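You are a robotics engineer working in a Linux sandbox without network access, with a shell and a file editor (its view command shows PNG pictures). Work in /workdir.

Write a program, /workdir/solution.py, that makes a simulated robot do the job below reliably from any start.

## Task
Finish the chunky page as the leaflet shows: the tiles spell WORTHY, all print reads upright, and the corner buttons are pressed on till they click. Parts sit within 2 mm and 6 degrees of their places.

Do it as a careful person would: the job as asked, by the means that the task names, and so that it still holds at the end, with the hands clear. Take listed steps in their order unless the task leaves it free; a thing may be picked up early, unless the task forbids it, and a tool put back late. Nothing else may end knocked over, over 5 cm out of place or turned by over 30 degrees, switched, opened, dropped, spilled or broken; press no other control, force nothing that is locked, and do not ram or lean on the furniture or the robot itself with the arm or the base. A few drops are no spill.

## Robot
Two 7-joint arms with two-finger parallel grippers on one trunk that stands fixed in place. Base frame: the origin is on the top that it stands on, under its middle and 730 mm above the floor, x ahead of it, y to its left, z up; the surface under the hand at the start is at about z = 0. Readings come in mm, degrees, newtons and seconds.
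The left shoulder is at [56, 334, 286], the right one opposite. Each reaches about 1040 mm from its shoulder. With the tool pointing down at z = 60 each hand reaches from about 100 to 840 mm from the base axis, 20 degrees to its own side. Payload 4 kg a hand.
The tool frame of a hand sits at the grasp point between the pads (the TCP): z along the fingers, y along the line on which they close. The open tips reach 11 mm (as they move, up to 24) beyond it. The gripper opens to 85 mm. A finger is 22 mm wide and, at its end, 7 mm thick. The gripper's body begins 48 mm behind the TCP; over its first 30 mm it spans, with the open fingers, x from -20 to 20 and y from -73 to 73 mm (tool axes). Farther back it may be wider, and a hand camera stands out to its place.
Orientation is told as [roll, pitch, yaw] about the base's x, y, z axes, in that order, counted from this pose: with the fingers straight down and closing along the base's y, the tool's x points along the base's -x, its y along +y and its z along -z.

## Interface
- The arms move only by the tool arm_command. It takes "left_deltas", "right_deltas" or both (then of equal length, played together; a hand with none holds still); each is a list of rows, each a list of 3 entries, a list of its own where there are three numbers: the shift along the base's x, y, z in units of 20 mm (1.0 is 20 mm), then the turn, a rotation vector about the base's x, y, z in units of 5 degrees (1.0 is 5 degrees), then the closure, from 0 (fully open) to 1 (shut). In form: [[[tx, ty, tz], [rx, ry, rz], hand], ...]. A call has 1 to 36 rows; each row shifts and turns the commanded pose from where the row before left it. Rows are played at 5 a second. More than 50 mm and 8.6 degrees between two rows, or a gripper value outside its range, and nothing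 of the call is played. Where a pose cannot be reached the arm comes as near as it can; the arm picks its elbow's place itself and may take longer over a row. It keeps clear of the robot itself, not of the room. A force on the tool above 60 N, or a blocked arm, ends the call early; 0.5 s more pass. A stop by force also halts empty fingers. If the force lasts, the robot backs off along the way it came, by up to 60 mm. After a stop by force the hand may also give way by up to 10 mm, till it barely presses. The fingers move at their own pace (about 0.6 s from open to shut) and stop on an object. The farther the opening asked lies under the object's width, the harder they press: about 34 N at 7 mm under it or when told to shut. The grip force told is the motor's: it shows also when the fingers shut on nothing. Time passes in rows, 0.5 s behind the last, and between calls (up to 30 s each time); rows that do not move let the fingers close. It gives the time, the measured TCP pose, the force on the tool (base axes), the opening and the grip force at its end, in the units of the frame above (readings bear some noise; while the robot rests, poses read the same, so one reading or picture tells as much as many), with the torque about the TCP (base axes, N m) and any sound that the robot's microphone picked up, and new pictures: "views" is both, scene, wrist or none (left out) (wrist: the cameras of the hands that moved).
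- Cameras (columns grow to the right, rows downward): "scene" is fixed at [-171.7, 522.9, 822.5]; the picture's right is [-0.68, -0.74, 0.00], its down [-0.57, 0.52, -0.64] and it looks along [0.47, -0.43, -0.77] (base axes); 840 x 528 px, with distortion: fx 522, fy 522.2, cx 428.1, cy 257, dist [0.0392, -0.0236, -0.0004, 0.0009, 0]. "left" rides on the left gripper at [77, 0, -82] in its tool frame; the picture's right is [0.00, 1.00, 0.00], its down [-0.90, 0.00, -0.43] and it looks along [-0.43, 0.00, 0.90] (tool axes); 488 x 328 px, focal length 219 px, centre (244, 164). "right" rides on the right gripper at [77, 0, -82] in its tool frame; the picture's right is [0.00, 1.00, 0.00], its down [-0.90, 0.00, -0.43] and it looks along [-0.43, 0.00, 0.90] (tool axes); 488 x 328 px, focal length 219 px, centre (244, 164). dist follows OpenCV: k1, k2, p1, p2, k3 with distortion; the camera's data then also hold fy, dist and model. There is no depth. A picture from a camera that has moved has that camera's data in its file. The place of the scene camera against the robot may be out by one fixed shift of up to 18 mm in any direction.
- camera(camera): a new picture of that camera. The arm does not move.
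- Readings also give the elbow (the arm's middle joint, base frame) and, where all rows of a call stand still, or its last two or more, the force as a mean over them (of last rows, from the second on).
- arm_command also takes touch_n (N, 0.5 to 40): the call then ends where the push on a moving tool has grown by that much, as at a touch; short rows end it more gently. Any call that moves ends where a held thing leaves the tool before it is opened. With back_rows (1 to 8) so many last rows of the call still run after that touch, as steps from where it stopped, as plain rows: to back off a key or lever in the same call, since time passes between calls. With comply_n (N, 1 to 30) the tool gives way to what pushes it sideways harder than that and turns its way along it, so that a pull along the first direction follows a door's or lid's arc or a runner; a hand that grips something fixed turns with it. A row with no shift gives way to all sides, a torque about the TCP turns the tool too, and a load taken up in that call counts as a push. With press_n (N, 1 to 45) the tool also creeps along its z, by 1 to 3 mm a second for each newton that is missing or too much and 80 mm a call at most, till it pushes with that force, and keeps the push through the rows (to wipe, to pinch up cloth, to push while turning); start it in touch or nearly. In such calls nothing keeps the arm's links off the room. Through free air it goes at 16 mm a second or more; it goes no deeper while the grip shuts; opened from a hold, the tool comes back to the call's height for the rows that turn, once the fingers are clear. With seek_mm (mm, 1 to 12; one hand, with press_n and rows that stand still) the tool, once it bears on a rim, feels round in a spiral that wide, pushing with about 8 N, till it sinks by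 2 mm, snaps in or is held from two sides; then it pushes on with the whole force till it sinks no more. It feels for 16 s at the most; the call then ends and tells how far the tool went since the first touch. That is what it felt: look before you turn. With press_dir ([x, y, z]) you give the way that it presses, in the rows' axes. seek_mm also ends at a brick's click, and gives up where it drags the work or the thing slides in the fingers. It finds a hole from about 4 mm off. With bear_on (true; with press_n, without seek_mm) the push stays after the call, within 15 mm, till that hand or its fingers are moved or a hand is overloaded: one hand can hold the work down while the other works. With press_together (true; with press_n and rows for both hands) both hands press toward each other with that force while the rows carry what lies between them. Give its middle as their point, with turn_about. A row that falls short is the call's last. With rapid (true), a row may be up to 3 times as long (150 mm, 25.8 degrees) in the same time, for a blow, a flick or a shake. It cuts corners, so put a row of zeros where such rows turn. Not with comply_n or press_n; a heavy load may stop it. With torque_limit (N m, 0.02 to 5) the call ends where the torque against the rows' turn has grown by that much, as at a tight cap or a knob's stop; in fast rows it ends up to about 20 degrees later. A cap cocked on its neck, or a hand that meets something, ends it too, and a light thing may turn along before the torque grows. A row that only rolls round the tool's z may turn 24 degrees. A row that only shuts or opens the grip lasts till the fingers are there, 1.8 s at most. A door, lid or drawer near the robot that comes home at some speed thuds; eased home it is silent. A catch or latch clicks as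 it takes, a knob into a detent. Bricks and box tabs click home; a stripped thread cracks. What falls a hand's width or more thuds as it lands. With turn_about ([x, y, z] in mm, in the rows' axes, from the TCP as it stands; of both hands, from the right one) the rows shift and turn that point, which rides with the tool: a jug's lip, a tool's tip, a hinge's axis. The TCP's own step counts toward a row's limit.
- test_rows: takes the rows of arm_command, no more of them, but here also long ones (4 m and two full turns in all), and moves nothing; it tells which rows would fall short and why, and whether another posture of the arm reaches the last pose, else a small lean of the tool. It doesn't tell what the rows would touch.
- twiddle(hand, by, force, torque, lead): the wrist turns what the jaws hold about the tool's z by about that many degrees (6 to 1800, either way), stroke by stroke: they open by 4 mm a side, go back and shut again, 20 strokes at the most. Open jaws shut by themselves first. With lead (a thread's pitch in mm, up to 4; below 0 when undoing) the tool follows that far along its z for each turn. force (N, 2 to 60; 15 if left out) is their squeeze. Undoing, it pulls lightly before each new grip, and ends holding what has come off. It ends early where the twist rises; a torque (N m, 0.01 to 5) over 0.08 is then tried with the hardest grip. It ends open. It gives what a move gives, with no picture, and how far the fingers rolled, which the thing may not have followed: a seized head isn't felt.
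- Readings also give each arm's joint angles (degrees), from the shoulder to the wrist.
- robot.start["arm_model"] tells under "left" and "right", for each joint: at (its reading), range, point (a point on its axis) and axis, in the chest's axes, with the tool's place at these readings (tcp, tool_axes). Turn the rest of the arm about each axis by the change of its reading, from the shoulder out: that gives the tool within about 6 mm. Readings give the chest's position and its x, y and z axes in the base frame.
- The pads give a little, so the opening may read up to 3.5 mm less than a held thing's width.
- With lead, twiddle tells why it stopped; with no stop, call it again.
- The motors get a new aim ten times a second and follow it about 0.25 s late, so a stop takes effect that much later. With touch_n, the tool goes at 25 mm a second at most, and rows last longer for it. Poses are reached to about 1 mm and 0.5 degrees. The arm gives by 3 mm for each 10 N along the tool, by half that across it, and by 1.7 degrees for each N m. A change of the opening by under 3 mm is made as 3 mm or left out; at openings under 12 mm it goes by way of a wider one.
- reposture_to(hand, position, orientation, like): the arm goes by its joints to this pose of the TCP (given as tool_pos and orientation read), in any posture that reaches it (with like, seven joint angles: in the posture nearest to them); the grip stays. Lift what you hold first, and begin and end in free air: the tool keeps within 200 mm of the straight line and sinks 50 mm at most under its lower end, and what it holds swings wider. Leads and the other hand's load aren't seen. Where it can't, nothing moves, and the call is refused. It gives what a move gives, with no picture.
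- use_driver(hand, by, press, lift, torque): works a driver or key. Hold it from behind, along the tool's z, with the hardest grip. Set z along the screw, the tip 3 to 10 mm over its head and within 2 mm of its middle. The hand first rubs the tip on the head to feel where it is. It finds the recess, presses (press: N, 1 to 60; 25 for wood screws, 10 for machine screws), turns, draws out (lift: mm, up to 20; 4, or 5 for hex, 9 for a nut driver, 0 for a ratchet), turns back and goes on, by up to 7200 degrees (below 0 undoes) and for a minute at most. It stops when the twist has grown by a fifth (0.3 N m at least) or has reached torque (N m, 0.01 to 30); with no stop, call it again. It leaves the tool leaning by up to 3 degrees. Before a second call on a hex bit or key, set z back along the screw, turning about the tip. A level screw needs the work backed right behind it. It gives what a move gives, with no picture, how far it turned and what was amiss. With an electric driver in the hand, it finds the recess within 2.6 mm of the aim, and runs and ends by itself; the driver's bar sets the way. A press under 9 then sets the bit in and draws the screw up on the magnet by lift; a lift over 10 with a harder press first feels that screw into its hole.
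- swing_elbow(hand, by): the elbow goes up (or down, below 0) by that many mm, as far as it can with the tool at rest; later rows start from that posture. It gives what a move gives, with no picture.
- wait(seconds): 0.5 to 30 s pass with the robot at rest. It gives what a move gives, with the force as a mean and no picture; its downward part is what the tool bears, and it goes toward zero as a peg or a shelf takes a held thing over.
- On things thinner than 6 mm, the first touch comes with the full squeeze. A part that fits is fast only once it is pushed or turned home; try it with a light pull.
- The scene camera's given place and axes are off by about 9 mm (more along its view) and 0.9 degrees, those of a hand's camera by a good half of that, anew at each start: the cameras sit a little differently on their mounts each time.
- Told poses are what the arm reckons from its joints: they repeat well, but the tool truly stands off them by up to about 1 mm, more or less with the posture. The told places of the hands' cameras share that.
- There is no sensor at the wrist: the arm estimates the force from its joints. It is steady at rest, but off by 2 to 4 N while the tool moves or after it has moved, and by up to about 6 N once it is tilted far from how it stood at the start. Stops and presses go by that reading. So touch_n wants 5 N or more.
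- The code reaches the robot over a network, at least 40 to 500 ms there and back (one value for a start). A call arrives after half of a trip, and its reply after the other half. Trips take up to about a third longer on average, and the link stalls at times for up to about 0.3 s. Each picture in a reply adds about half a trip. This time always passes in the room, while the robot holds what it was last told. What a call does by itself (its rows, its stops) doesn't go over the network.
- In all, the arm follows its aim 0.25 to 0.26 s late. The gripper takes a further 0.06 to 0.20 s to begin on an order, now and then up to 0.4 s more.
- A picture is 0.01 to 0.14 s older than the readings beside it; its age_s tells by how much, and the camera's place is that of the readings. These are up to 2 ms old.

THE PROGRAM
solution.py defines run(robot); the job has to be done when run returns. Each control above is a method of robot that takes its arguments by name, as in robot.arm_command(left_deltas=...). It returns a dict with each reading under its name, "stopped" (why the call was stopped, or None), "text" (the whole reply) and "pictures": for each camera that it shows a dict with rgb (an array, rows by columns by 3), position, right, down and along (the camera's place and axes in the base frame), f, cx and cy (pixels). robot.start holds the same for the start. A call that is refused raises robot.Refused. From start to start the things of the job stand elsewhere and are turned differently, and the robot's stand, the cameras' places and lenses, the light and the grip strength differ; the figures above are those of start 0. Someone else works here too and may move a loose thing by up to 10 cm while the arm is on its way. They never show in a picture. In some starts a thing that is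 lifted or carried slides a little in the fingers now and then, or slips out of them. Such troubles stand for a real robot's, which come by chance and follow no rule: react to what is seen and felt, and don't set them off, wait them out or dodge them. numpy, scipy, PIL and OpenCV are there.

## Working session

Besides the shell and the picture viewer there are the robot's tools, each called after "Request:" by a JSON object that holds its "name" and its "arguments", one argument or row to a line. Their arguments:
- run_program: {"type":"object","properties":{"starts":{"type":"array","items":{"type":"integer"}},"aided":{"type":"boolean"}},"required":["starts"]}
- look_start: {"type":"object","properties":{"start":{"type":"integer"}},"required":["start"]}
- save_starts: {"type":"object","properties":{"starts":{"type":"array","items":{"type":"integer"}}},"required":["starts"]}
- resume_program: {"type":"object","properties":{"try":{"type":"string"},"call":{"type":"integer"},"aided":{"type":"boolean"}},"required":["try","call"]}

Start 0 reads:
clock: 0.0
left_tool_pos: [444.7, 312.8, 307.9]
left_orientation: [0.0, -0.1, 0.1]
left_contact_force: [0.0, 0.0, 0.0]
left_wrist_torque: [0.0, 0.0, 0.0]
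left_gripper_width: 85.2
left_finger_force: 0.0
left_joint angles: [-49.1, 38.6, -91.3, 92.3, 38.6, 88.9, 136.6]
left_elbow: [219.0, 532.9, 618.8]
right_tool_pos: [449.4, -96.5, 282.4]
right_orientation: [0.0, 0.0, 0.0]
right_contact_force: [0.0, 0.0, 0.0]
right_wrist_torque: [0.0, 0.0, 0.0]
right_gripper_width: 85.2
right_finger_force: 0.1
right_joint angles: [10.8, 24.1, -30.1, 84.0, 12.2, 75.1, 138.2]
right_elbow: [227.0, -303.9, 670.9]
chest position: [0.1, -0.0, 285.6]
chest axes: [[1.0, 0.0004, 0.0], [-0.0004, 1.0, 0.0], [0.0, 0.0, 1.0]]
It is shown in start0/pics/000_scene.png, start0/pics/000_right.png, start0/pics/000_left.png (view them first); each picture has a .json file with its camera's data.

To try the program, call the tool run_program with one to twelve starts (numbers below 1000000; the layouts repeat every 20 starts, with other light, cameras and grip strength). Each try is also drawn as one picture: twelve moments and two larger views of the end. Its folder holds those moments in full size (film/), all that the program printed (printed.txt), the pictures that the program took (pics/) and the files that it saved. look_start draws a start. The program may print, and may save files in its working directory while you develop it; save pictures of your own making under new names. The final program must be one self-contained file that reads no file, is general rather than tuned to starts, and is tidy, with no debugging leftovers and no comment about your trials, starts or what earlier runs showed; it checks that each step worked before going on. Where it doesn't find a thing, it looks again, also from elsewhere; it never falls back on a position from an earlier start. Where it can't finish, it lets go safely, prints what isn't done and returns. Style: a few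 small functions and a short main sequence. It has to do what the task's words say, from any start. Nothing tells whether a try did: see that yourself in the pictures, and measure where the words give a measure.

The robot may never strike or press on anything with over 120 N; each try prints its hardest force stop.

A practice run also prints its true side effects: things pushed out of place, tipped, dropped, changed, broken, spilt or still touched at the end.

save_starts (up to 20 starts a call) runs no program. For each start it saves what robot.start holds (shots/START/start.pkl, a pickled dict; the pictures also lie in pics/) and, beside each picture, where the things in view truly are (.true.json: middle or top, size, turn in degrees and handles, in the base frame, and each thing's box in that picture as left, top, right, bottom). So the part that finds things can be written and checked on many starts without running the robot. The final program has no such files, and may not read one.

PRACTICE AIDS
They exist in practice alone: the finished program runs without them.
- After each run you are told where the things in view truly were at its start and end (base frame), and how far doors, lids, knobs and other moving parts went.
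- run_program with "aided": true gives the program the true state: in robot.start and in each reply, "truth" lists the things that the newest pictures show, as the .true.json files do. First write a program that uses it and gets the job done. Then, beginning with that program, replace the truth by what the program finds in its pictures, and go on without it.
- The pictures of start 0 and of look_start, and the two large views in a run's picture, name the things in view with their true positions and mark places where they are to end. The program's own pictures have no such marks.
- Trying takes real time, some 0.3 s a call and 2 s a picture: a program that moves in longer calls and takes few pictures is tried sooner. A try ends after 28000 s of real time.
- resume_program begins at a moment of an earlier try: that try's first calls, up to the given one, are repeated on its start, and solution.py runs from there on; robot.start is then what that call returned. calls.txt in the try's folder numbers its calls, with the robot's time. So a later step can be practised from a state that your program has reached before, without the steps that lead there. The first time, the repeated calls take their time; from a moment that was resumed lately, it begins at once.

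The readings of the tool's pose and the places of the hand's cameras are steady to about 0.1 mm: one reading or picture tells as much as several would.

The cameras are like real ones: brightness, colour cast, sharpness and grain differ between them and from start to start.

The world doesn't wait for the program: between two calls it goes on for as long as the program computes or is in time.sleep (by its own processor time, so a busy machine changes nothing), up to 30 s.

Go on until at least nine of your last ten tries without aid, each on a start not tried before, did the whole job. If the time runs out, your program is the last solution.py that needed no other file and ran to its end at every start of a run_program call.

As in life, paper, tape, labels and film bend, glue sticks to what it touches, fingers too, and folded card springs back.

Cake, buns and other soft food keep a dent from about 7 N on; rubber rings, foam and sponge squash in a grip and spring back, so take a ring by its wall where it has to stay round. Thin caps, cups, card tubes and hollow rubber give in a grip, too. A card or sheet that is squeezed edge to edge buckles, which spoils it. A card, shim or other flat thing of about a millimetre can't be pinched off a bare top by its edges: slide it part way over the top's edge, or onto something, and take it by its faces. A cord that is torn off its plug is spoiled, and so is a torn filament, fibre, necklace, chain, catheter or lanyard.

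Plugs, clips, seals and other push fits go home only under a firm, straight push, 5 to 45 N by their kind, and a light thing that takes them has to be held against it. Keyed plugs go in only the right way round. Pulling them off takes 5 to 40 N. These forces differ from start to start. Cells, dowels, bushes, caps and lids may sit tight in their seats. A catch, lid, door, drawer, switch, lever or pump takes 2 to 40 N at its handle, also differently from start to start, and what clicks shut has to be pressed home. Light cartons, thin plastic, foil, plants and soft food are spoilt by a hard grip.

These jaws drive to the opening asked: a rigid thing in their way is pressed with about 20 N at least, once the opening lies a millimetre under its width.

```bash
cd /workdir; ls -laR . | head -50; cat start0/pics/*.json; nproc; free -g; python3 -c "import cv2, scipy, numpy; print(cv2.__version__, scipy.__version__, numpy.__version__)"
```

```text
.:
total 16
drwxr-xr-x  4 agent agent 4096 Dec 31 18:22 .
drwxr-xr-x 22 root  root  4096 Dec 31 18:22 ..
drwxr-xr-x  2 agent agent 4096 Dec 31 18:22 pics
drwxr-xr-x  3 agent agent 4096 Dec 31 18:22 start0

./pics:
total 8
drwxr-xr-x 2 agent agent 4096 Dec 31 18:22 .
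drwxr-xr-x 4 agent agent 4096 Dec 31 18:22 ..

./start0:
total 12
drwxr-xr-x 3 agent agent 4096 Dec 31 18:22 .
drwxr-xr-x 4 agent agent 4096 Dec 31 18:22 ..
drwxr-xr-x 2 agent agent 4096 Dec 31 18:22 pics

./start0/pics:
total 1208
drwxr-xr-x 2 agent agent   4096 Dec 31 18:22 .
drwxr-xr-x 3 agent agent   4096 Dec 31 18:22 ..
-rw-r--r-- 1 agent agent    191 Jan  1  1970 000_left.json
-rw-r--r-- 1 agent agent 262083 Jan  1  1970 000_left.png
-rw-r--r-- 1 agent agent    192 Jan  1  1970 000_right.json
-rw-r--r-- 1 agent agent 242427 Jan  1  1970 000_right.png
-rw-r--r-- 1 agent agent    273 Jan  1  1970 000_scene.json
-rw-r--r-- 1 agent agent 707202 Jan  1  1970 000_scene.png
{"position": [367.8, 312.8, 389.3], "right": [-0.0024, 1.0, 0.0004], "down": [0.9022, 0.002, 0.4313], "along": [0.4313, 0.0014, -0.9022], "f": 219.0, "cx": 244.0, "cy": 164.0, "age_s": 0.019}{"position": [373.0, -97.0, 364.7], "right": [-0.0018, 1.0, 0.0011], "down": [0.9027, 0.0011, 0.4303], "along": [0.4303, 0.0018, -0.9027], "f": 219.0, "cx": 244.0, "cy": 164.0, "age_s": 0.019}{"position": [-171.7, 522.9, 822.5], "right": [-0.6776, -0.7355, 0.0], "down": [-0.5651, 0.5206, -0.64], "along": [0.4707, -0.4337, -0.7683], "f": 522.0, "cx": 428.1, "cy": 257.0, "fy": 522.2, "dist": [0.0392, -0.0236, -0.0004, 0.0009, 0], "model": "radial", "age_s": 0.09}2
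               total        used        free      shared  buff/cache   available
Mem:               3           0           3           0           0           3
Swap:              0           0           0
4.12.0 1.16.1 2.3.5
```

View /workdir/start0/pics/000_scene.png

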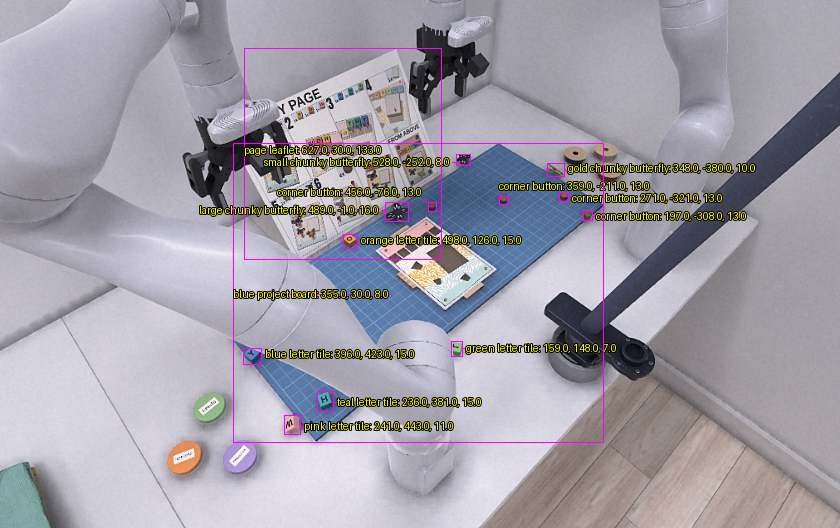

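View /workdir/start0/pics/000_right.png

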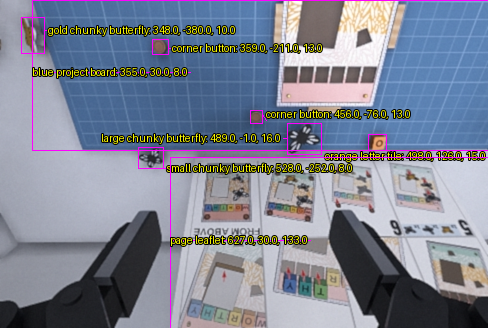

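View /workdir/start0/pics/000_left.png

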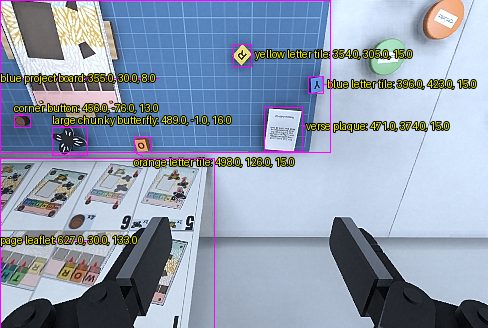

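Request:
{"name": "save_starts", "arguments": {
  "starts": [0,1,2,3,4,5,6,7,8,9,10,11,12,13,14,15,16,17,18,19]
}}

```text
shots/0: start.pkl, pics/000_scene.true.json, pics/000_right.true.json, pics/000_left.true.json
shots/1: start.pkl, pics/000_scene.true.json, pics/000_right.true.json, pics/000_left.true.json
shots/2: start.pkl, pics/000_scene.true.json, pics/000_right.true.json, pics/000_left.true.json
shots/3: start.pkl, pics/000_scene.true.json, pics/000_right.true.json, pics/000_left.true.json
shots/4: start.pkl, pics/000_scene.true.json, pics/000_right.true.json, pics/000_left.true.json
shots/5: start.pkl, pics/000_scene.true.json, pics/000_right.true.json, pics/000_left.true.json
shots/6: start.pkl, pics/000_scene.true.json, pics/000_right.true.json, pics/000_left.true.json
shots/7: start.pkl, pics/000_scene.true.json, pics/000_right.true.json, pics/000_left.true.json
shots/8: start.pkl, pics/000_scene.true.json, pics/000_right.true.json, pics/000_left.true.json
shots/9: start.pkl, pics/000_scene.true.json, pics/000_right.true.json, pics/000_left.true.json
shots/10: start.pkl, pics/000_scene.true.json, pics/000_right.true.json, pics/000_left.true.json
shots/11: start.pkl, pics/000_scene.true.json, pics/000_right.true.json, pics/000_left.true.json
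shots/12: start.pkl, pics/000_scene.true.json, pics/000_right.true.json, pics/000_left.true.json
shots/13: start.pkl, pics/000_scene.true.json, pics/000_right.true.json, pics/000_left.true.json
shots/14: start.pkl, pics/000_scene.true.json, pics/000_right.true.json, pics/000_left.true.json
shots/15: start.pkl, pics/000_scene.true.json, pics/000_right.true.json, pics/000_left.true.json
shots/16: start.pkl, pics/000_scene.true.json, pics/000_right.true.json, pics/000_left.true.json
shots/17: start.pkl, pics/000_scene.true.json, pics/000_right.true.json, pics/000_left.true.json
shots/18: start.pkl, pics/000_scene.true.json, pics/000_right.true.json, pics/000_left.true.json
shots/19: start.pkl, pics/000_scene.true.json, pics/000_right.true.json, pics/000_left.true.json
```

```bash
cd /workdir; ls -R shots/0; cat shots/0/pics/000_scene.true.json; echo; cat shots/0/pics/000_left.true.json; python3 -c "
import pickle
s=pickle.load(open('shots/0/start.pkl','rb'))
for k,v in s.items():
    if k=='pictures':
        for c,p in v.items(): print(c,{a:(b if a!='rgb' else b.shape) for a,b in p.items()})
    else: print(k,repr(v))
"
```

```text
shots/0:
pics
start.pkl

shots/0/pics:
000_left.json
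000_left.png
000_left.true.json
000_right.json
000_right.png
000_right.true.json
000_scene.json
000_scene.png
000_scene.true.json
{"time_s": 0.0, "things": [{"name": "pink letter tile", "centre": [241.0, 443.0, 11.0], "size": [19.0, 22.0, 14.0], "yaw": 59.0, "tilt": 33, "foot_top_z": [-1.0, 22.0], "box": [284, 415, 300, 434]}, {"name": "orange letter tile", "centre": [498.0, 126.0, 15.0], "size": [19.0, 22.0, 14.0], "yaw": 94.0, "tilt": 0, "foot_top_z": [8.0, 22.0], "box": [343, 234, 357, 248]}, {"name": "yellow letter tile", "centre": [354.0, 305.0, 15.0], "size": [19.0, 22.0, 14.0], "yaw": -134.0, "tilt": 0, "foot_top_z": [8.0, 22.0]}, {"name": "green letter tile", "centre": [159.0, 148.0, 7.0], "size": [19.0, 22.0, 14.0], "yaw": -58.0, "tilt": 0, "foot_top_z": [0.0, 14.0], "box": [451, 341, 462, 356]}, {"name": "teal letter tile", "centre": [236.0, 381.0, 15.0], "size": [19.0, 22.0, 14.0], "yaw": 71.0, "tilt": 0, "foot_top_z": [8.0, 22.0], "box": [317, 391, 333, 411]}, {"name": "blue letter tile", "centre": [396.0, 423.0, 15.0], "size": [19.0, 22.0, 14.0], "yaw": -80.0, "tilt": 0, "foot_top_z": [8.0, 22.0], "box": [243, 348, 261, 364]}, {"name": "verse plaque", "centre": [471.0, 374.0, 15.0], "size": [54.0, 72.0, 13.0], "yaw": -95.0, "tilt": 0, "foot_top_z": [8.0, 21.0]}, {"name": "large chunky butterfly", "centre": [489.0, -1.0, 16.0], "size": [53.0, 38.0, 15.0], "yaw": -67.0, "tilt": 0, "foot_top_z": [8.0, 23.0], "box": [385, 202, 408, 221]}, {"name": "small chunky butterfly", "centre": [528.0, -252.0, 8.0], "size": [40.0, 28.0, 15.0], "yaw": 115.0, "tilt": 0, "foot_top_z": [0.0, 15.0], "box": [456, 154, 470, 165]}, {"name": "gold chunky butterfly", "centre": [348.0, -380.0, 10.0], "size": [46.0, 33.0, 15.0], "yaw": 60.0, "tilt": 40, "foot_top_z": [-13.0, 32.0], "box":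 [547, 163, 564, 176]}, {"name": "corner button", "centre": [456.0, -76.0, 13.0], "size": [18.0, 18.0, 10.0], "yaw": -36.0, "tilt": 0, "foot_top_z": [8.0, 19.0], "box": [428, 202, 436, 211]}, {"name": "corner button", "centre": [359.0, -211.0, 13.0], "size": [18.0, 18.0, 10.0], "yaw": 174.0, "tilt": 0, "foot_top_z": [8.0, 19.0], "box": [499, 196, 508, 204]}, {"name": "corner button", "centre": [271.0, -321.0, 13.0], "size": [18.0, 18.0, 10.0], "yaw": 103.0, "tilt": 0, "foot_top_z": [8.0, 19.0], "box": [559, 192, 568, 201]}, {"name": "corner button", "centre": [197.0, -308.0, 13.0], "size": [18.0, 18.0, 10.0], "yaw": 120.0, "tilt": 0, "foot_top_z": [8.0, 19.0], "box": [583, 210, 592, 220]}, {"name": "page leaflet", "centre": [627.0, 30.0, 133.0], "size": [420.0, 193.0, 265.0], "yaw": -90.0, "tilt": 0, "foot_top_z": [0.0, 265.0], "box": [244, 48, 441, 259]}, {"name": "blue project board", "centre": [355.0, 30.0, 8.0], "size": [800.0, 320.0, 15.0], "yaw": -90.0, "tilt": 0, "foot_top_z": [0.0, 15.0], "box": [233, 143, 603, 442]}]}
{"time_s": 0.0, "things": [{"name": "pink letter tile", "centre": [241.0, 443.0, 11.0], "size": [19.0, 22.0, 14.0], "yaw": 59.0, "tilt": 33, "foot_top_z": [-1.0, 22.0]}, {"name": "orange letter tile", "centre": [498.0, 126.0, 15.0], "size": [19.0, 22.0, 14.0], "yaw": 94.0, "tilt": 0, "foot_top_z": [8.0, 22.0], "box": [134, 137, 151, 152]}, {"name": "yellow letter tile", "centre": [354.0, 305.0, 15.0], "size": [19.0, 22.0, 14.0], "yaw": -134.0, "tilt": 0, "foot_top_z": [8.0, 22.0], "box": [233, 44, 251, 66]}, {"name": "green letter tile", "centre": [159.0, 148.0, 7.0], "size": [19.0, 22.0, 14.0], "yaw": -58.0, "tilt": 0, "foot_top_z": [0.0, 14.0]}, {"name": "teal letter tile", "centre": [236.0, 381.0, 15.0], "size": [19.0, 22.0, 14.0], "yaw": 71.0,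 "tilt": 0, "foot_top_z": [8.0, 22.0]}, {"name": "blue letter tile", "centre": [396.0, 423.0, 15.0], "size": [19.0, 22.0, 14.0], "yaw": -80.0, "tilt": 0, "foot_top_z": [8.0, 22.0], "box": [308, 76, 323, 93]}, {"name": "verse plaque", "centre": [471.0, 374.0, 15.0], "size": [54.0, 72.0, 13.0], "yaw": -95.0, "tilt": 0, "foot_top_z": [8.0, 21.0], "box": [264, 107, 302, 151]}, {"name": "large chunky butterfly", "centre": [489.0, -1.0, 16.0], "size": [53.0, 38.0, 15.0], "yaw": -67.0, "tilt": 0, "foot_top_z": [8.0, 23.0], "box": [52, 127, 87, 155]}, {"name": "small chunky butterfly", "centre": [528.0, -252.0, 8.0], "size": [40.0, 28.0, 15.0], "yaw": 115.0, "tilt": 0, "foot_top_z": [0.0, 15.0]}, {"name": "gold chunky butterfly", "centre": [348.0, -380.0, 10.0], "size": [46.0, 33.0, 15.0], "yaw": 60.0, "tilt": 40, "foot_top_z": [-13.0, 32.0]}, {"name": "corner button", "centre": [456.0, -76.0, 13.0], "size": [18.0, 18.0, 10.0], "yaw": -36.0, "tilt": 0, "foot_top_z": [8.0, 19.0], "box": [14, 115, 30, 127]}, {"name": "corner button", "centre": [359.0, -211.0, 13.0], "size": [18.0, 18.0, 10.0], "yaw": 174.0, "tilt": 0, "foot_top_z": [8.0, 19.0]}, {"name": "corner button", "centre": [271.0, -321.0, 13.0], "size": [18.0, 18.0, 10.0], "yaw": 103.0, "tilt": 0, "foot_top_z": [8.0, 19.0]}, {"name": "corner button", "centre": [197.0, -308.0, 13.0], "size": [18.0, 18.0, 10.0], "yaw": 120.0, "tilt": 0, "foot_top_z": [8.0, 19.0]}, {"name": "page leaflet", "centre": [627.0, 30.0, 133.0], "size": [420.0, 193.0, 265.0], "yaw": -90.0, "tilt": 0, "foot_top_z": [0.0, 265.0], "box": [0, 158, 214, 328]}, {"name": "blue project board", "centre": [355.0, 30.0, 8.0], "size": [800.0, 320.0, 15.0], "yaw": -90.0, "tilt": 0, "foot_top_z": [0.0, 15.0], "box": [0, 0, 330, 152]}]}stopped None
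text 'clock: 0.0\nleft_tool_pos: [444.7, 312.8, 307.9]\nleft_orientation: [0.0, -0.1, 0.1]\nleft_contact_force: [0.0, 0.0, 0.0]\nleft_wrist_torque: [0.0, 0.0, 0.0]\nleft_gripper_width: 85.2\nleft_finger_force: 0.0\nleft_joint angles: [-49.1, 38.6, -91.3, 92.3, 38.6, 88.9, 136.6]\nleft_elbow: [219.0, 532.9, 618.8]\nright_tool_pos: [449.4, -96.5, 282.4]\nright_orientation: [0.0, 0.0, 0.0]\nright_contact_force: [0.0, 0.0, 0.0]\nright_wrist_torque: [0.0, 0.0, 0.0]\nright_gripper_width: 85.2\nright_finger_force: 0.1\nright_joint angles: [10.8, 24.1, -30.1, 84.0, 12.2, 75.1, 138.2]\nright_elbow: [227.0, -303.9, 670.9]\nchest position: [0.1, -0.0, 285.6]\nchest axes: [[1.0, 0.0004, 0.0], [-0.0004, 1.0, 0.0], [0.0, 0.0, 1.0]]'
clock 0.0
left_tool_pos [444.7, 312.8, 307.9]
left_orientation [0.0, -0.1, 0.1]
left_contact_force [0.0, 0.0, 0.0]
left_wrist_torque [0.0, 0.0, 0.0]
left_gripper_width 85.2
left_finger_force 0.0
left_joint angles [-49.1, 38.6, -91.3, 92.3, 38.6, 88.9, 136.6]
left_elbow [219.0, 532.9, 618.8]
right_tool_pos [449.4, -96.5, 282.4]
right_orientation [0.0, 0.0, 0.0]
right_contact_force [0.0, 0.0, 0.0]
right_wrist_torque [0.0, 0.0, 0.0]
right_gripper_width 85.2
right_finger_force 0.1
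right_joint angles [10.8, 24.1, -30.1, 84.0, 12.2, 75.1, 138.2]
right_elbow [227.0, -303.9, 670.9]
chest position [0.1, -0.0, 285.6]
chest axes [[1.0, 0.0004, 0.0], [-0.0004, 1.0, 0.0], [0.0, 0.0, 1.0]]
scene {'position': array([-171.7,  522.9,  822.5]), 'right': array([-0.6776, -0.7355,  0.    ]), 'down': array([-0.5651,  0.5206, -0.64  ]), 'along': array([ 0.4707, -0.4337, -0.7683]), 'f': 522.0, 'cx': 428.1, 'cy': 257.0, 'fy': 522.2, 'dist': array([ 0.0392, -0.0236, -0.0004,  0.0009,  0.    ]), 'model': 'radial', 'age_s': 0.09, 'rgb': (528, 840, 3)}
right {'position': array([373. , -97. , 364.7]), 'right': array([-0.0018,  1.    ,  0.0011]), 'down': array([0.9027, 0.0011, 0.4303]), 'along': array([ 0.4303,  0.0018, -0.9027]), 'f': 219.0, 'cx': 244.0, 'cy': 164.0, 'age_s': 0.019, 'rgb': (328, 488, 3)}
left {'position': array([367.8, 312.8, 389.3]), 'right': array([-2.4e-03,  1.0e+00,  4.0e-04]), 'down': array([0.9022, 0.002 , 0.4313]), 'along': array([ 0.4313,  0.0014, -0.9022]), 'f': 219.0, 'cx': 244.0, 'cy': 164.0, 'age_s': 0.019, 'rgb': (328, 488, 3)}
arm_model {'left': {'at': [-49.13, 38.58, -91.3, 92.32, 38.61, 88.92, 136.59], 'range': [[-175.0, 175.0], [-126.0, 126.0], [-175.0, 175.0], [2.0, 145.0], [-175.0, 175.0], [-117.0, 117.0], [-175.0, 175.0]], 'point': [[60.0, 330.0, -128.3], [55.9, 333.5, 0.0], [137.0, 436.9, 164.5], [219.5, 532.4, 332.9], [367.7, 385.7, 333.3], [444.6, 312.9, 331.4], [444.7, 312.7, 164.0]], 'axis': [[0.0, 0.0, -1.0], [-0.7561, 0.6544, 0.0], [0.4081, 0.4716, 0.7817], [0.5286, 0.5761, -0.6235], [0.7272, -0.6862, -0.0174], [0.6863, 0.7273, 0.0005], [0.0013, -0.0005, -1.0]], 'slides': [False, False, False, False, False, False, False], 'tcp': [444.9, 312.6, 21.9], 'tool_axes': [[-1.0, -0.0012, -0.0013], [-0.0012, 1.0, -0.0005], [0.0013, -0.0005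, -1.0]]}, 'right': {'at': [10.78, 24.08, -30.06, 84.02, 12.2, 75.14, 138.2], 'range': [[-175.0, 175.0], [-126.0, 126.0], [-175.0, 175.0], [2.0, 145.0], [-175.0, 175.0], [-117.0, 117.0], [-175.0, 175.0]], 'point': [[60.0, -330.0, -128.3], [61.0, -335.3, 0.0], [146.5, -325.5, 192.1], [226.9, -304.6, 385.5], [373.2, -165.4, 333.4], [449.4, -97.0, 306.3], [449.3, -96.8, 138.8]], 'axis': [[0.0, 0.0, 1.0], [-0.1871, 0.9823, 0.0], [-0.4008, -0.0763, -0.913], [-0.6112, 0.7646, 0.2044], [-0.7205, -0.6444, 0.2561], [-0.6666, 0.7454, 0.0001], [-0.0002, -0.0002, 1.0]], 'slides': [False, False, False, False, False, False, False], 'tcp': [449.4, -96.8, -3.2], 'tool_axes': [[-1.0, -0.0002, -0.0002], [-0.0002, 1.0, 0.0002], [0.0002, 0.0002, -1.0]]}}
```

```bash
cd /workdir; mkdir -p dev; cat > dev/truth.py <<'E'
import json,glob
for s in range(20):
    T={}
    t=json.load(open(f'shots/{s}/pics/000_scene.true.json'))
    print('START',s)
    for th in t['things']:
        print('  ',th['name'][:22].ljust(22),th['centre'],th['size'],th['yaw'],th['tilt'],th['foot_top_z'], {k:v for k,v in th.items() if k not in('name','centre','size','yaw','tilt','foot_top_z','box')} or '')
E
python3 dev/truth.py | sed 's/\.0//g' | head -150
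```

```text
START 0
   pink letter tile       [241, 443, 11] [19, 22, 14] 59 33 [-1, 22] 
   orange letter tile     [498, 126, 15] [19, 22, 14] 94 0 [8, 22] 
   yellow letter tile     [354, 305, 15] [19, 22, 14] -134 0 [8, 22] 
   green letter tile      [159, 148, 7] [19, 22, 14] -58 0 [0, 14] 
   teal letter tile       [236, 381, 15] [19, 22, 14] 71 0 [8, 22] 
   blue letter tile       [396, 423, 15] [19, 22, 14] -80 0 [8, 22] 
   verse plaque           [471, 374, 15] [54, 72, 13] -95 0 [8, 21] 
   large chunky butterfly [489, -1, 16] [53, 38, 15] -67 0 [8, 23] 
   small chunky butterfly [528, -252, 8] [40, 28, 15] 115 0 [0, 15] 
   gold chunky butterfly  [348, -380, 10] [46, 33, 15] 60 40 [-13, 32] 
   corner button          [456, -76, 13] [18, 18, 10] -36 0 [8, 19] 
   corner button          [359, -211, 13] [18, 18, 10] 174 0 [8, 19] 
   corner button          [271, -321, 13] [18, 18, 10] 103 0 [8, 19] 
   corner button          [197, -308, 13] [18, 18, 10] 120 0 [8, 19] 
   page leaflet           [627, 30, 133] [420, 193, 265] -90 0 [0, 265] 
   blue project board     [355, 30, 8] [800, 320, 15] -90 0 [0, 15] 
START 1
   pink letter tile       [241, 475, 15] [19, 22, 14] -118 0 [8, 22] 
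   orange letter tile     [449, 222, 15] [19, 22, 14] 135 0 [8, 22] 
   yellow letter tile     [385, 392, 15] [19, 22, 14] 104 0 [8, 22] 
   green letter tile      [281, 275, 15] [19, 22, 14] 152 0 [8, 22] 
   teal letter tile       [225, 302, 15] [19, 22, 14] -117 0 [8, 22] 
   blue letter tile       [381, 351, 15] [19, 22, 14] 110 0 [8, 22] 
   verse plaque           [440, 407, 15] [54, 72, 13] -4 0 [8, 21] 
   large chunky butterfly [457, -71, 16] [53, 38, 15] 95 0 [8, 23] 
   small chunky butterfly [379, -192, 16] [40, 28, 15] 88 0 [8, 23] 
   gold chunky butterfly  [476, -175, 16] [46, 33, 15] 136 0 [8, 23] 
   corner button          [355, -95, 13] [18, 18, 10] -56 0 [8, 19] 
   corner button          [332, -246, 13] [18, 18, 10] 97 0 [8, 19] 
   corner button          [240, -228, 13] [18, 18, 10] -38 0 [8, 19] 
   corner button          [181, -129, 5] [18, 18, 10] -56 0 [0, 11] 
   chunky page            [335, 80, 14] [148, 210, 11] -90 0 [8, 19] 
   blue project board     [355, 80, 8] [800, 320, 15] -90 0 [0, 15] 
START 2
   pink letter tile       [208, 320, 15] [19, 22, 14] 46 0 [8, 22] 
   orange letter tile     [358, -170, 15] [19, 22, 14] -14 0 [8, 22] 
   yellow letter tile     [395, 309, 15] [19, 22, 14] 92 0 [8, 22] 
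   green letter tile      [133, 123, 7] [19, 22, 14] -82 0 [0, 14] 
   teal letter tile       [294, 337, 13] [19, 22, 14] -21 38 [-1, 26] 
   blue letter tile       [410, 268, 15] [19, 22, 14] -14 0 [8, 22] 
   verse plaque           [318, 159, 15] [54, 72, 13] -59 0 [8, 21] 
   large chunky butterfly [326, -221, 16] [53, 38, 15] -9 0 [8, 23] 
   small chunky butterfly [316, -448, 16] [40, 28, 15] 82 0 [8, 23] 
   gold chunky butterfly  [458, -451, 16] [46, 33, 15] 177 0 [8, 23] 
   corner button          [471, -226, 13] [18, 18, 10] -36 0 [8, 19] 
   corner button          [406, -377, 13] [18, 18, 10] -50 0 [8, 19] 
   corner button          [273, -322, 13] [18, 18, 10] -80 0 [8, 19] 
   corner button          [264, -202, 13] [18, 18, 10] -8 0 [8, 19] 
   page leaflet           [627, -70, 133] [420, 193, 265] -90 0 [0, 265] 
   blue project board     [355, -70, 8] [800, 320, 15] -90 0 [0, 15] 
START 3
   pink letter tile       [181, 193, 7] [19, 22, 14] 72 0 [0, 14] 
   orange letter tile     [437, -72, 15] [19, 22, 14] 73 0 [8, 22] 
   yellow letter tile     [316, 372, 15] [19, 22, 14] -179 0 [8, 22] 
   green letter tile      [142, 146, 7] [19, 22, 14] -134 0 [0, 14] 
   teal letter tile       [136, 227, 7] [19, 22, 14] 172 0 [0, 14] 
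   blue letter tile       [473, 286, 15] [19, 22, 14] -78 0 [8, 22] 
   verse plaque           [332, 440, 13] [54, 72, 13] 177 10 [0, 26] 
   large chunky butterfly [437, 147, 16] [53, 38, 15] -82 0 [8, 23] 
   small chunky butterfly [389, -317, 16] [40, 28, 15] 21 0 [8, 23] 
   gold chunky butterfly  [393, -385, 10] [46, 33, 15] 172 47 [-7, 27] 
   corner button          [376, -114, 13] [18, 18, 10] -178 0 [8, 19] 
   corner button          [364, -267, 13] [18, 18, 10] -16 0 [8, 19] 
   corner button          [272, -254, 13] [18, 18, 10] 30 0 [8, 19] 
   corner button          [261, -346, 13] [18, 18, 10] -147 0 [8, 19] 
   page leaflet           [629, 21, 133] [420, 193, 265] -90 0 [0, 265] 
   blue project board     [355, 30, 8] [800, 320, 15] -90 0 [0, 15] 
START 4
   pink letter tile       [84, 214, 7] [19, 22, 14] 20 0 [0, 14] 
   orange letter tile     [473, -50, 15] [19, 22, 14] 110 0 [8, 22] 
   yellow letter tile     [340, 447, 7] [19, 22, 14] -137 0 [0, 14] 
   green letter tile      [115, 141, 7] [19, 22, 14] 28 0 [0, 14] 
   teal letter tile       [190, 121, 13] [19, 22, 14] 136 36 [-1, 27] 
   blue letter tile       [378, 344, 15] [19, 22, 14] 32 0 [8, 22] 
   verse plaque           [494, 313, 15] [54, 72, 13] 72 0 [8, 21] 
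   large chunky butterfly [383, -96, 16] [53, 38, 15] -24 0 [8, 23] 
   small chunky butterfly [480, -225, 16] [40, 28, 15] -97 0 [8, 23] 
   gold chunky butterfly  [383, -262, 16] [46, 33, 15] -118 0 [8, 23] 
   corner button          [473, -11, 13] [18, 18, 10] -150 0 [8, 19] 
   corner button          [472, -287, 13] [18, 18, 10] -75 0 [8, 19] 
   corner button          [184, -273, 5] [18, 18, 10] 106 0 [0, 11] 
   corner button          [197, -219, 13] [18, 18, 10] 103 0 [8, 19] 
   page leaflet           [627, 30, 133] [420, 193, 265] -90 0 [0, 265] 
   chunky page            [335, 30, 14] [148, 210, 11] -90 0 [8, 19] 
START 5
   pink letter tile       [21, 93, 7] [19, 22, 14] 33 0 [0, 14] 
   orange letter tile     [408, 150, 15] [19, 22, 14] 11 0 [8, 22] 
   green letter tile      [176, 211, 15] [19, 22, 14] 12 0 [8, 22] 
   teal letter tile       [255, 305, 15] [19, 22, 14] -26 0 [8, 22] 
   blue letter tile       [262, 207, 15] [19, 22, 14] 124 0 [8, 22] 
   verse plaque           [407, 278, 15] [54, 72, 13] -132 0 [8, 21] 
   large chunky butterfly [385, -152, 16] [53, 38, 15] -116 0 [8, 23] 
   small chunky butterfly [261, -363, 16] [40, 28, 15] -43 0 [8, 23] 
   gold chunky butterfly  [477, -288, 8] [46, 33, 15] 56 0 [0, 15] 
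   corner button          [454, 12, 13] [18, 18, 10] 97 0 [8, 19] 
   corner button          [360, -360, 13] [18, 18, 10] 96 0 [8, 19] 
   corner button          [193, -127, 13] [18, 18, 10] -176 0 [8, 19] 
   corner button          [97, -100, 5] [18, 18, 10] -89 0 [0, 11] 
   page leaflet           [577, -20, 133] [420, 193, 265] -90 0 [0, 265] 
   chunky page            [285, -20, 14] [148, 210, 11] -90 0 [8, 19] 
   blue project board     [305, -20, 8] [800, 320, 15] -90 0 [0, 15] 
START 6
   pink letter tile       [286, 401, 15] [19, 22, 14] -95 0 [8, 22] 
   orange letter tile     [480, 255, 15] [19, 22, 14] 25 0 [8, 22] 
   yellow letter tile     [396, 572, 15] [19, 22, 14] 144 0 [8, 22] 
   green letter tile      [196, 376, 15] [19, 22, 14] 38 0 [8, 22] 
   blue letter tile       [389, 522, 15] [19, 22, 14] 178 0 [8, 22] 
   verse plaque           [500, 489, 15] [54, 72, 13] -151 0 [8, 21] 
   large chunky butterfly [471, -28, 16] [53, 38, 15] -50 0 [8, 23] 
   small chunky butterfly [502, -152, 16] [40, 28, 15] 40 0 [8, 23] 
   gold chunky butterfly  [479, -217, 16] [46, 33, 15] -179 0 [8, 23] 
   corner button          [466, 77, 13] [18, 18, 10] -101 0 [8, 19] 
   corner button          [332, -167, 13] [18, 18, 10] 179 0 [8, 19] 
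   corner button          [262, -195, 13] [18, 18, 10] -46 0 [8, 19] 
   corner button          [262, 64, 13] [18, 18, 10] 42 0 [8, 19] 
   shut green tin         [357, 675, 11] [50, 50, 21] -85 0 [0, 21] 
   shut orange tin        [308, 742, 11] [50, 50, 21] -110 0 [0, 21] 
   chunky page            [335, 180, 14] [148, 210, 11] -90 0 [8, 19] 
START 7
   orange letter tile     [440, -103, 15] [19, 22, 14] -167 0 [8, 22] 
   yellow letter tile     [391, 227, 15] [19, 22, 14] -146 0 [8, 22] 
   green letter tile      [126, -120, 7] [19, 22, 14] 12 0 [0, 14] 
   teal letter tile       [233, 174, 15] [19, 22, 14] 0 0 [8, 22] 
   blue letter tile       [349, 244, 15] [19, 22, 14] 100 0 [8, 22] 
   verse plaque           [323, 366, 15] [54, 72, 13] -91 0 [8, 21] 
   large chunky butterfly [437, -32, 16] [53, 38, 15] -106 0 [8, 23] 
   small chunky butterfly [346, -288, 16] [40, 28, 15] 61 0 [8, 23] 
   gold chunky butterfly  [455, -287, 16] [46, 33, 15] -155 0 [8, 23] 
   corner button          [437, -155, 13] [18, 18, 10] 166 0 [8, 19] 
   corner button          [323, -386, 13] [18, 18, 10] 115 0 [8, 19] 
   corner button          [56, 60, 5] [18, 18, 10] -130 0 [0, 11] 
   corner button          [132, -245, 5] [18, 18, 10] 91 0 [0, 11] 
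   page leaflet           [577, -20, 133] [420, 193, 265] -90 0 [0, 265] 
   blue project board     [305, -20, 8] [800, 320, 15] -90 0 [0, 15] 
   chunky page            [285, -20, 14] [148, 210, 11] -90 0 [8, 19] 
START 8
   pink letter tile       [181, 257, 7] [19, 22, 14] -178 0 [0, 14] 
   orange letter tile     [354, 132, 15] [19, 22, 14] 82 0 [8, 22] 
   yellow letter tile     [441, 299, 15] [19, 22, 14] 28 0 [8, 22] 
   green letter tile      [297, 260, 15] [19, 22, 14] -104 0 [8, 22] 
   teal letter tile       [177, -27, 10] [19, 22, 14] -37 90 [0, 19] 
   blue letter tile       [438, 179, 15] [19, 22, 14] 4 0 [8, 22] 
   verse plaque           [370, 283, 15] [54, 72, 13] -171 0 [8, 21] 
   large chunky butterfly [452, -201, 16] [53, 38, 15] 94 0 [8, 23] 
   small chunky butterfly [418, -336, 16] [40, 28, 15] -119 0 [8, 23] 
   gold chunky butterfly  [480, -410, 16] [46, 33, 15] 16 0 [8, 23] 
   corner button          [312, -242, 13] [18, 18, 10] 37 0 [8, 19] 
   corner button          [353, -312, 13] [18, 18, 10] -153 0 [8, 19] 
   corner button          [199, -120, 13] [18, 18, 10] 172 0 [8, 19] 
```

```bash
cd /workdir; python3 -c "
import pickle,cv2,numpy as np
for k in range(2):
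  ims=[]
  for s in range(k*6,k*6+6):
    st=pickle.load(open(f'shots/{s}/start.pkl','rb'))
    ims.append(st['pictures']['scene']['rgb'][:,:,::-1])
  im=np.vstack([np.hstack(ims[i*2:i*2+2]) for i in range(3)])
  cv2.imwrite(f'dev/m{k}.png',im)
st=pickle.load(open(f'shots/0/start.pkl','rb'))
cv2.imwrite('dev/a.png',cv2.resize(st['pictures']['scene']['rgb'][30:330,220:540,::-1],None,fx=4,fy=4,interpolation=cv2.INTER_CUBIC))
"
```

```text
(no output)
```

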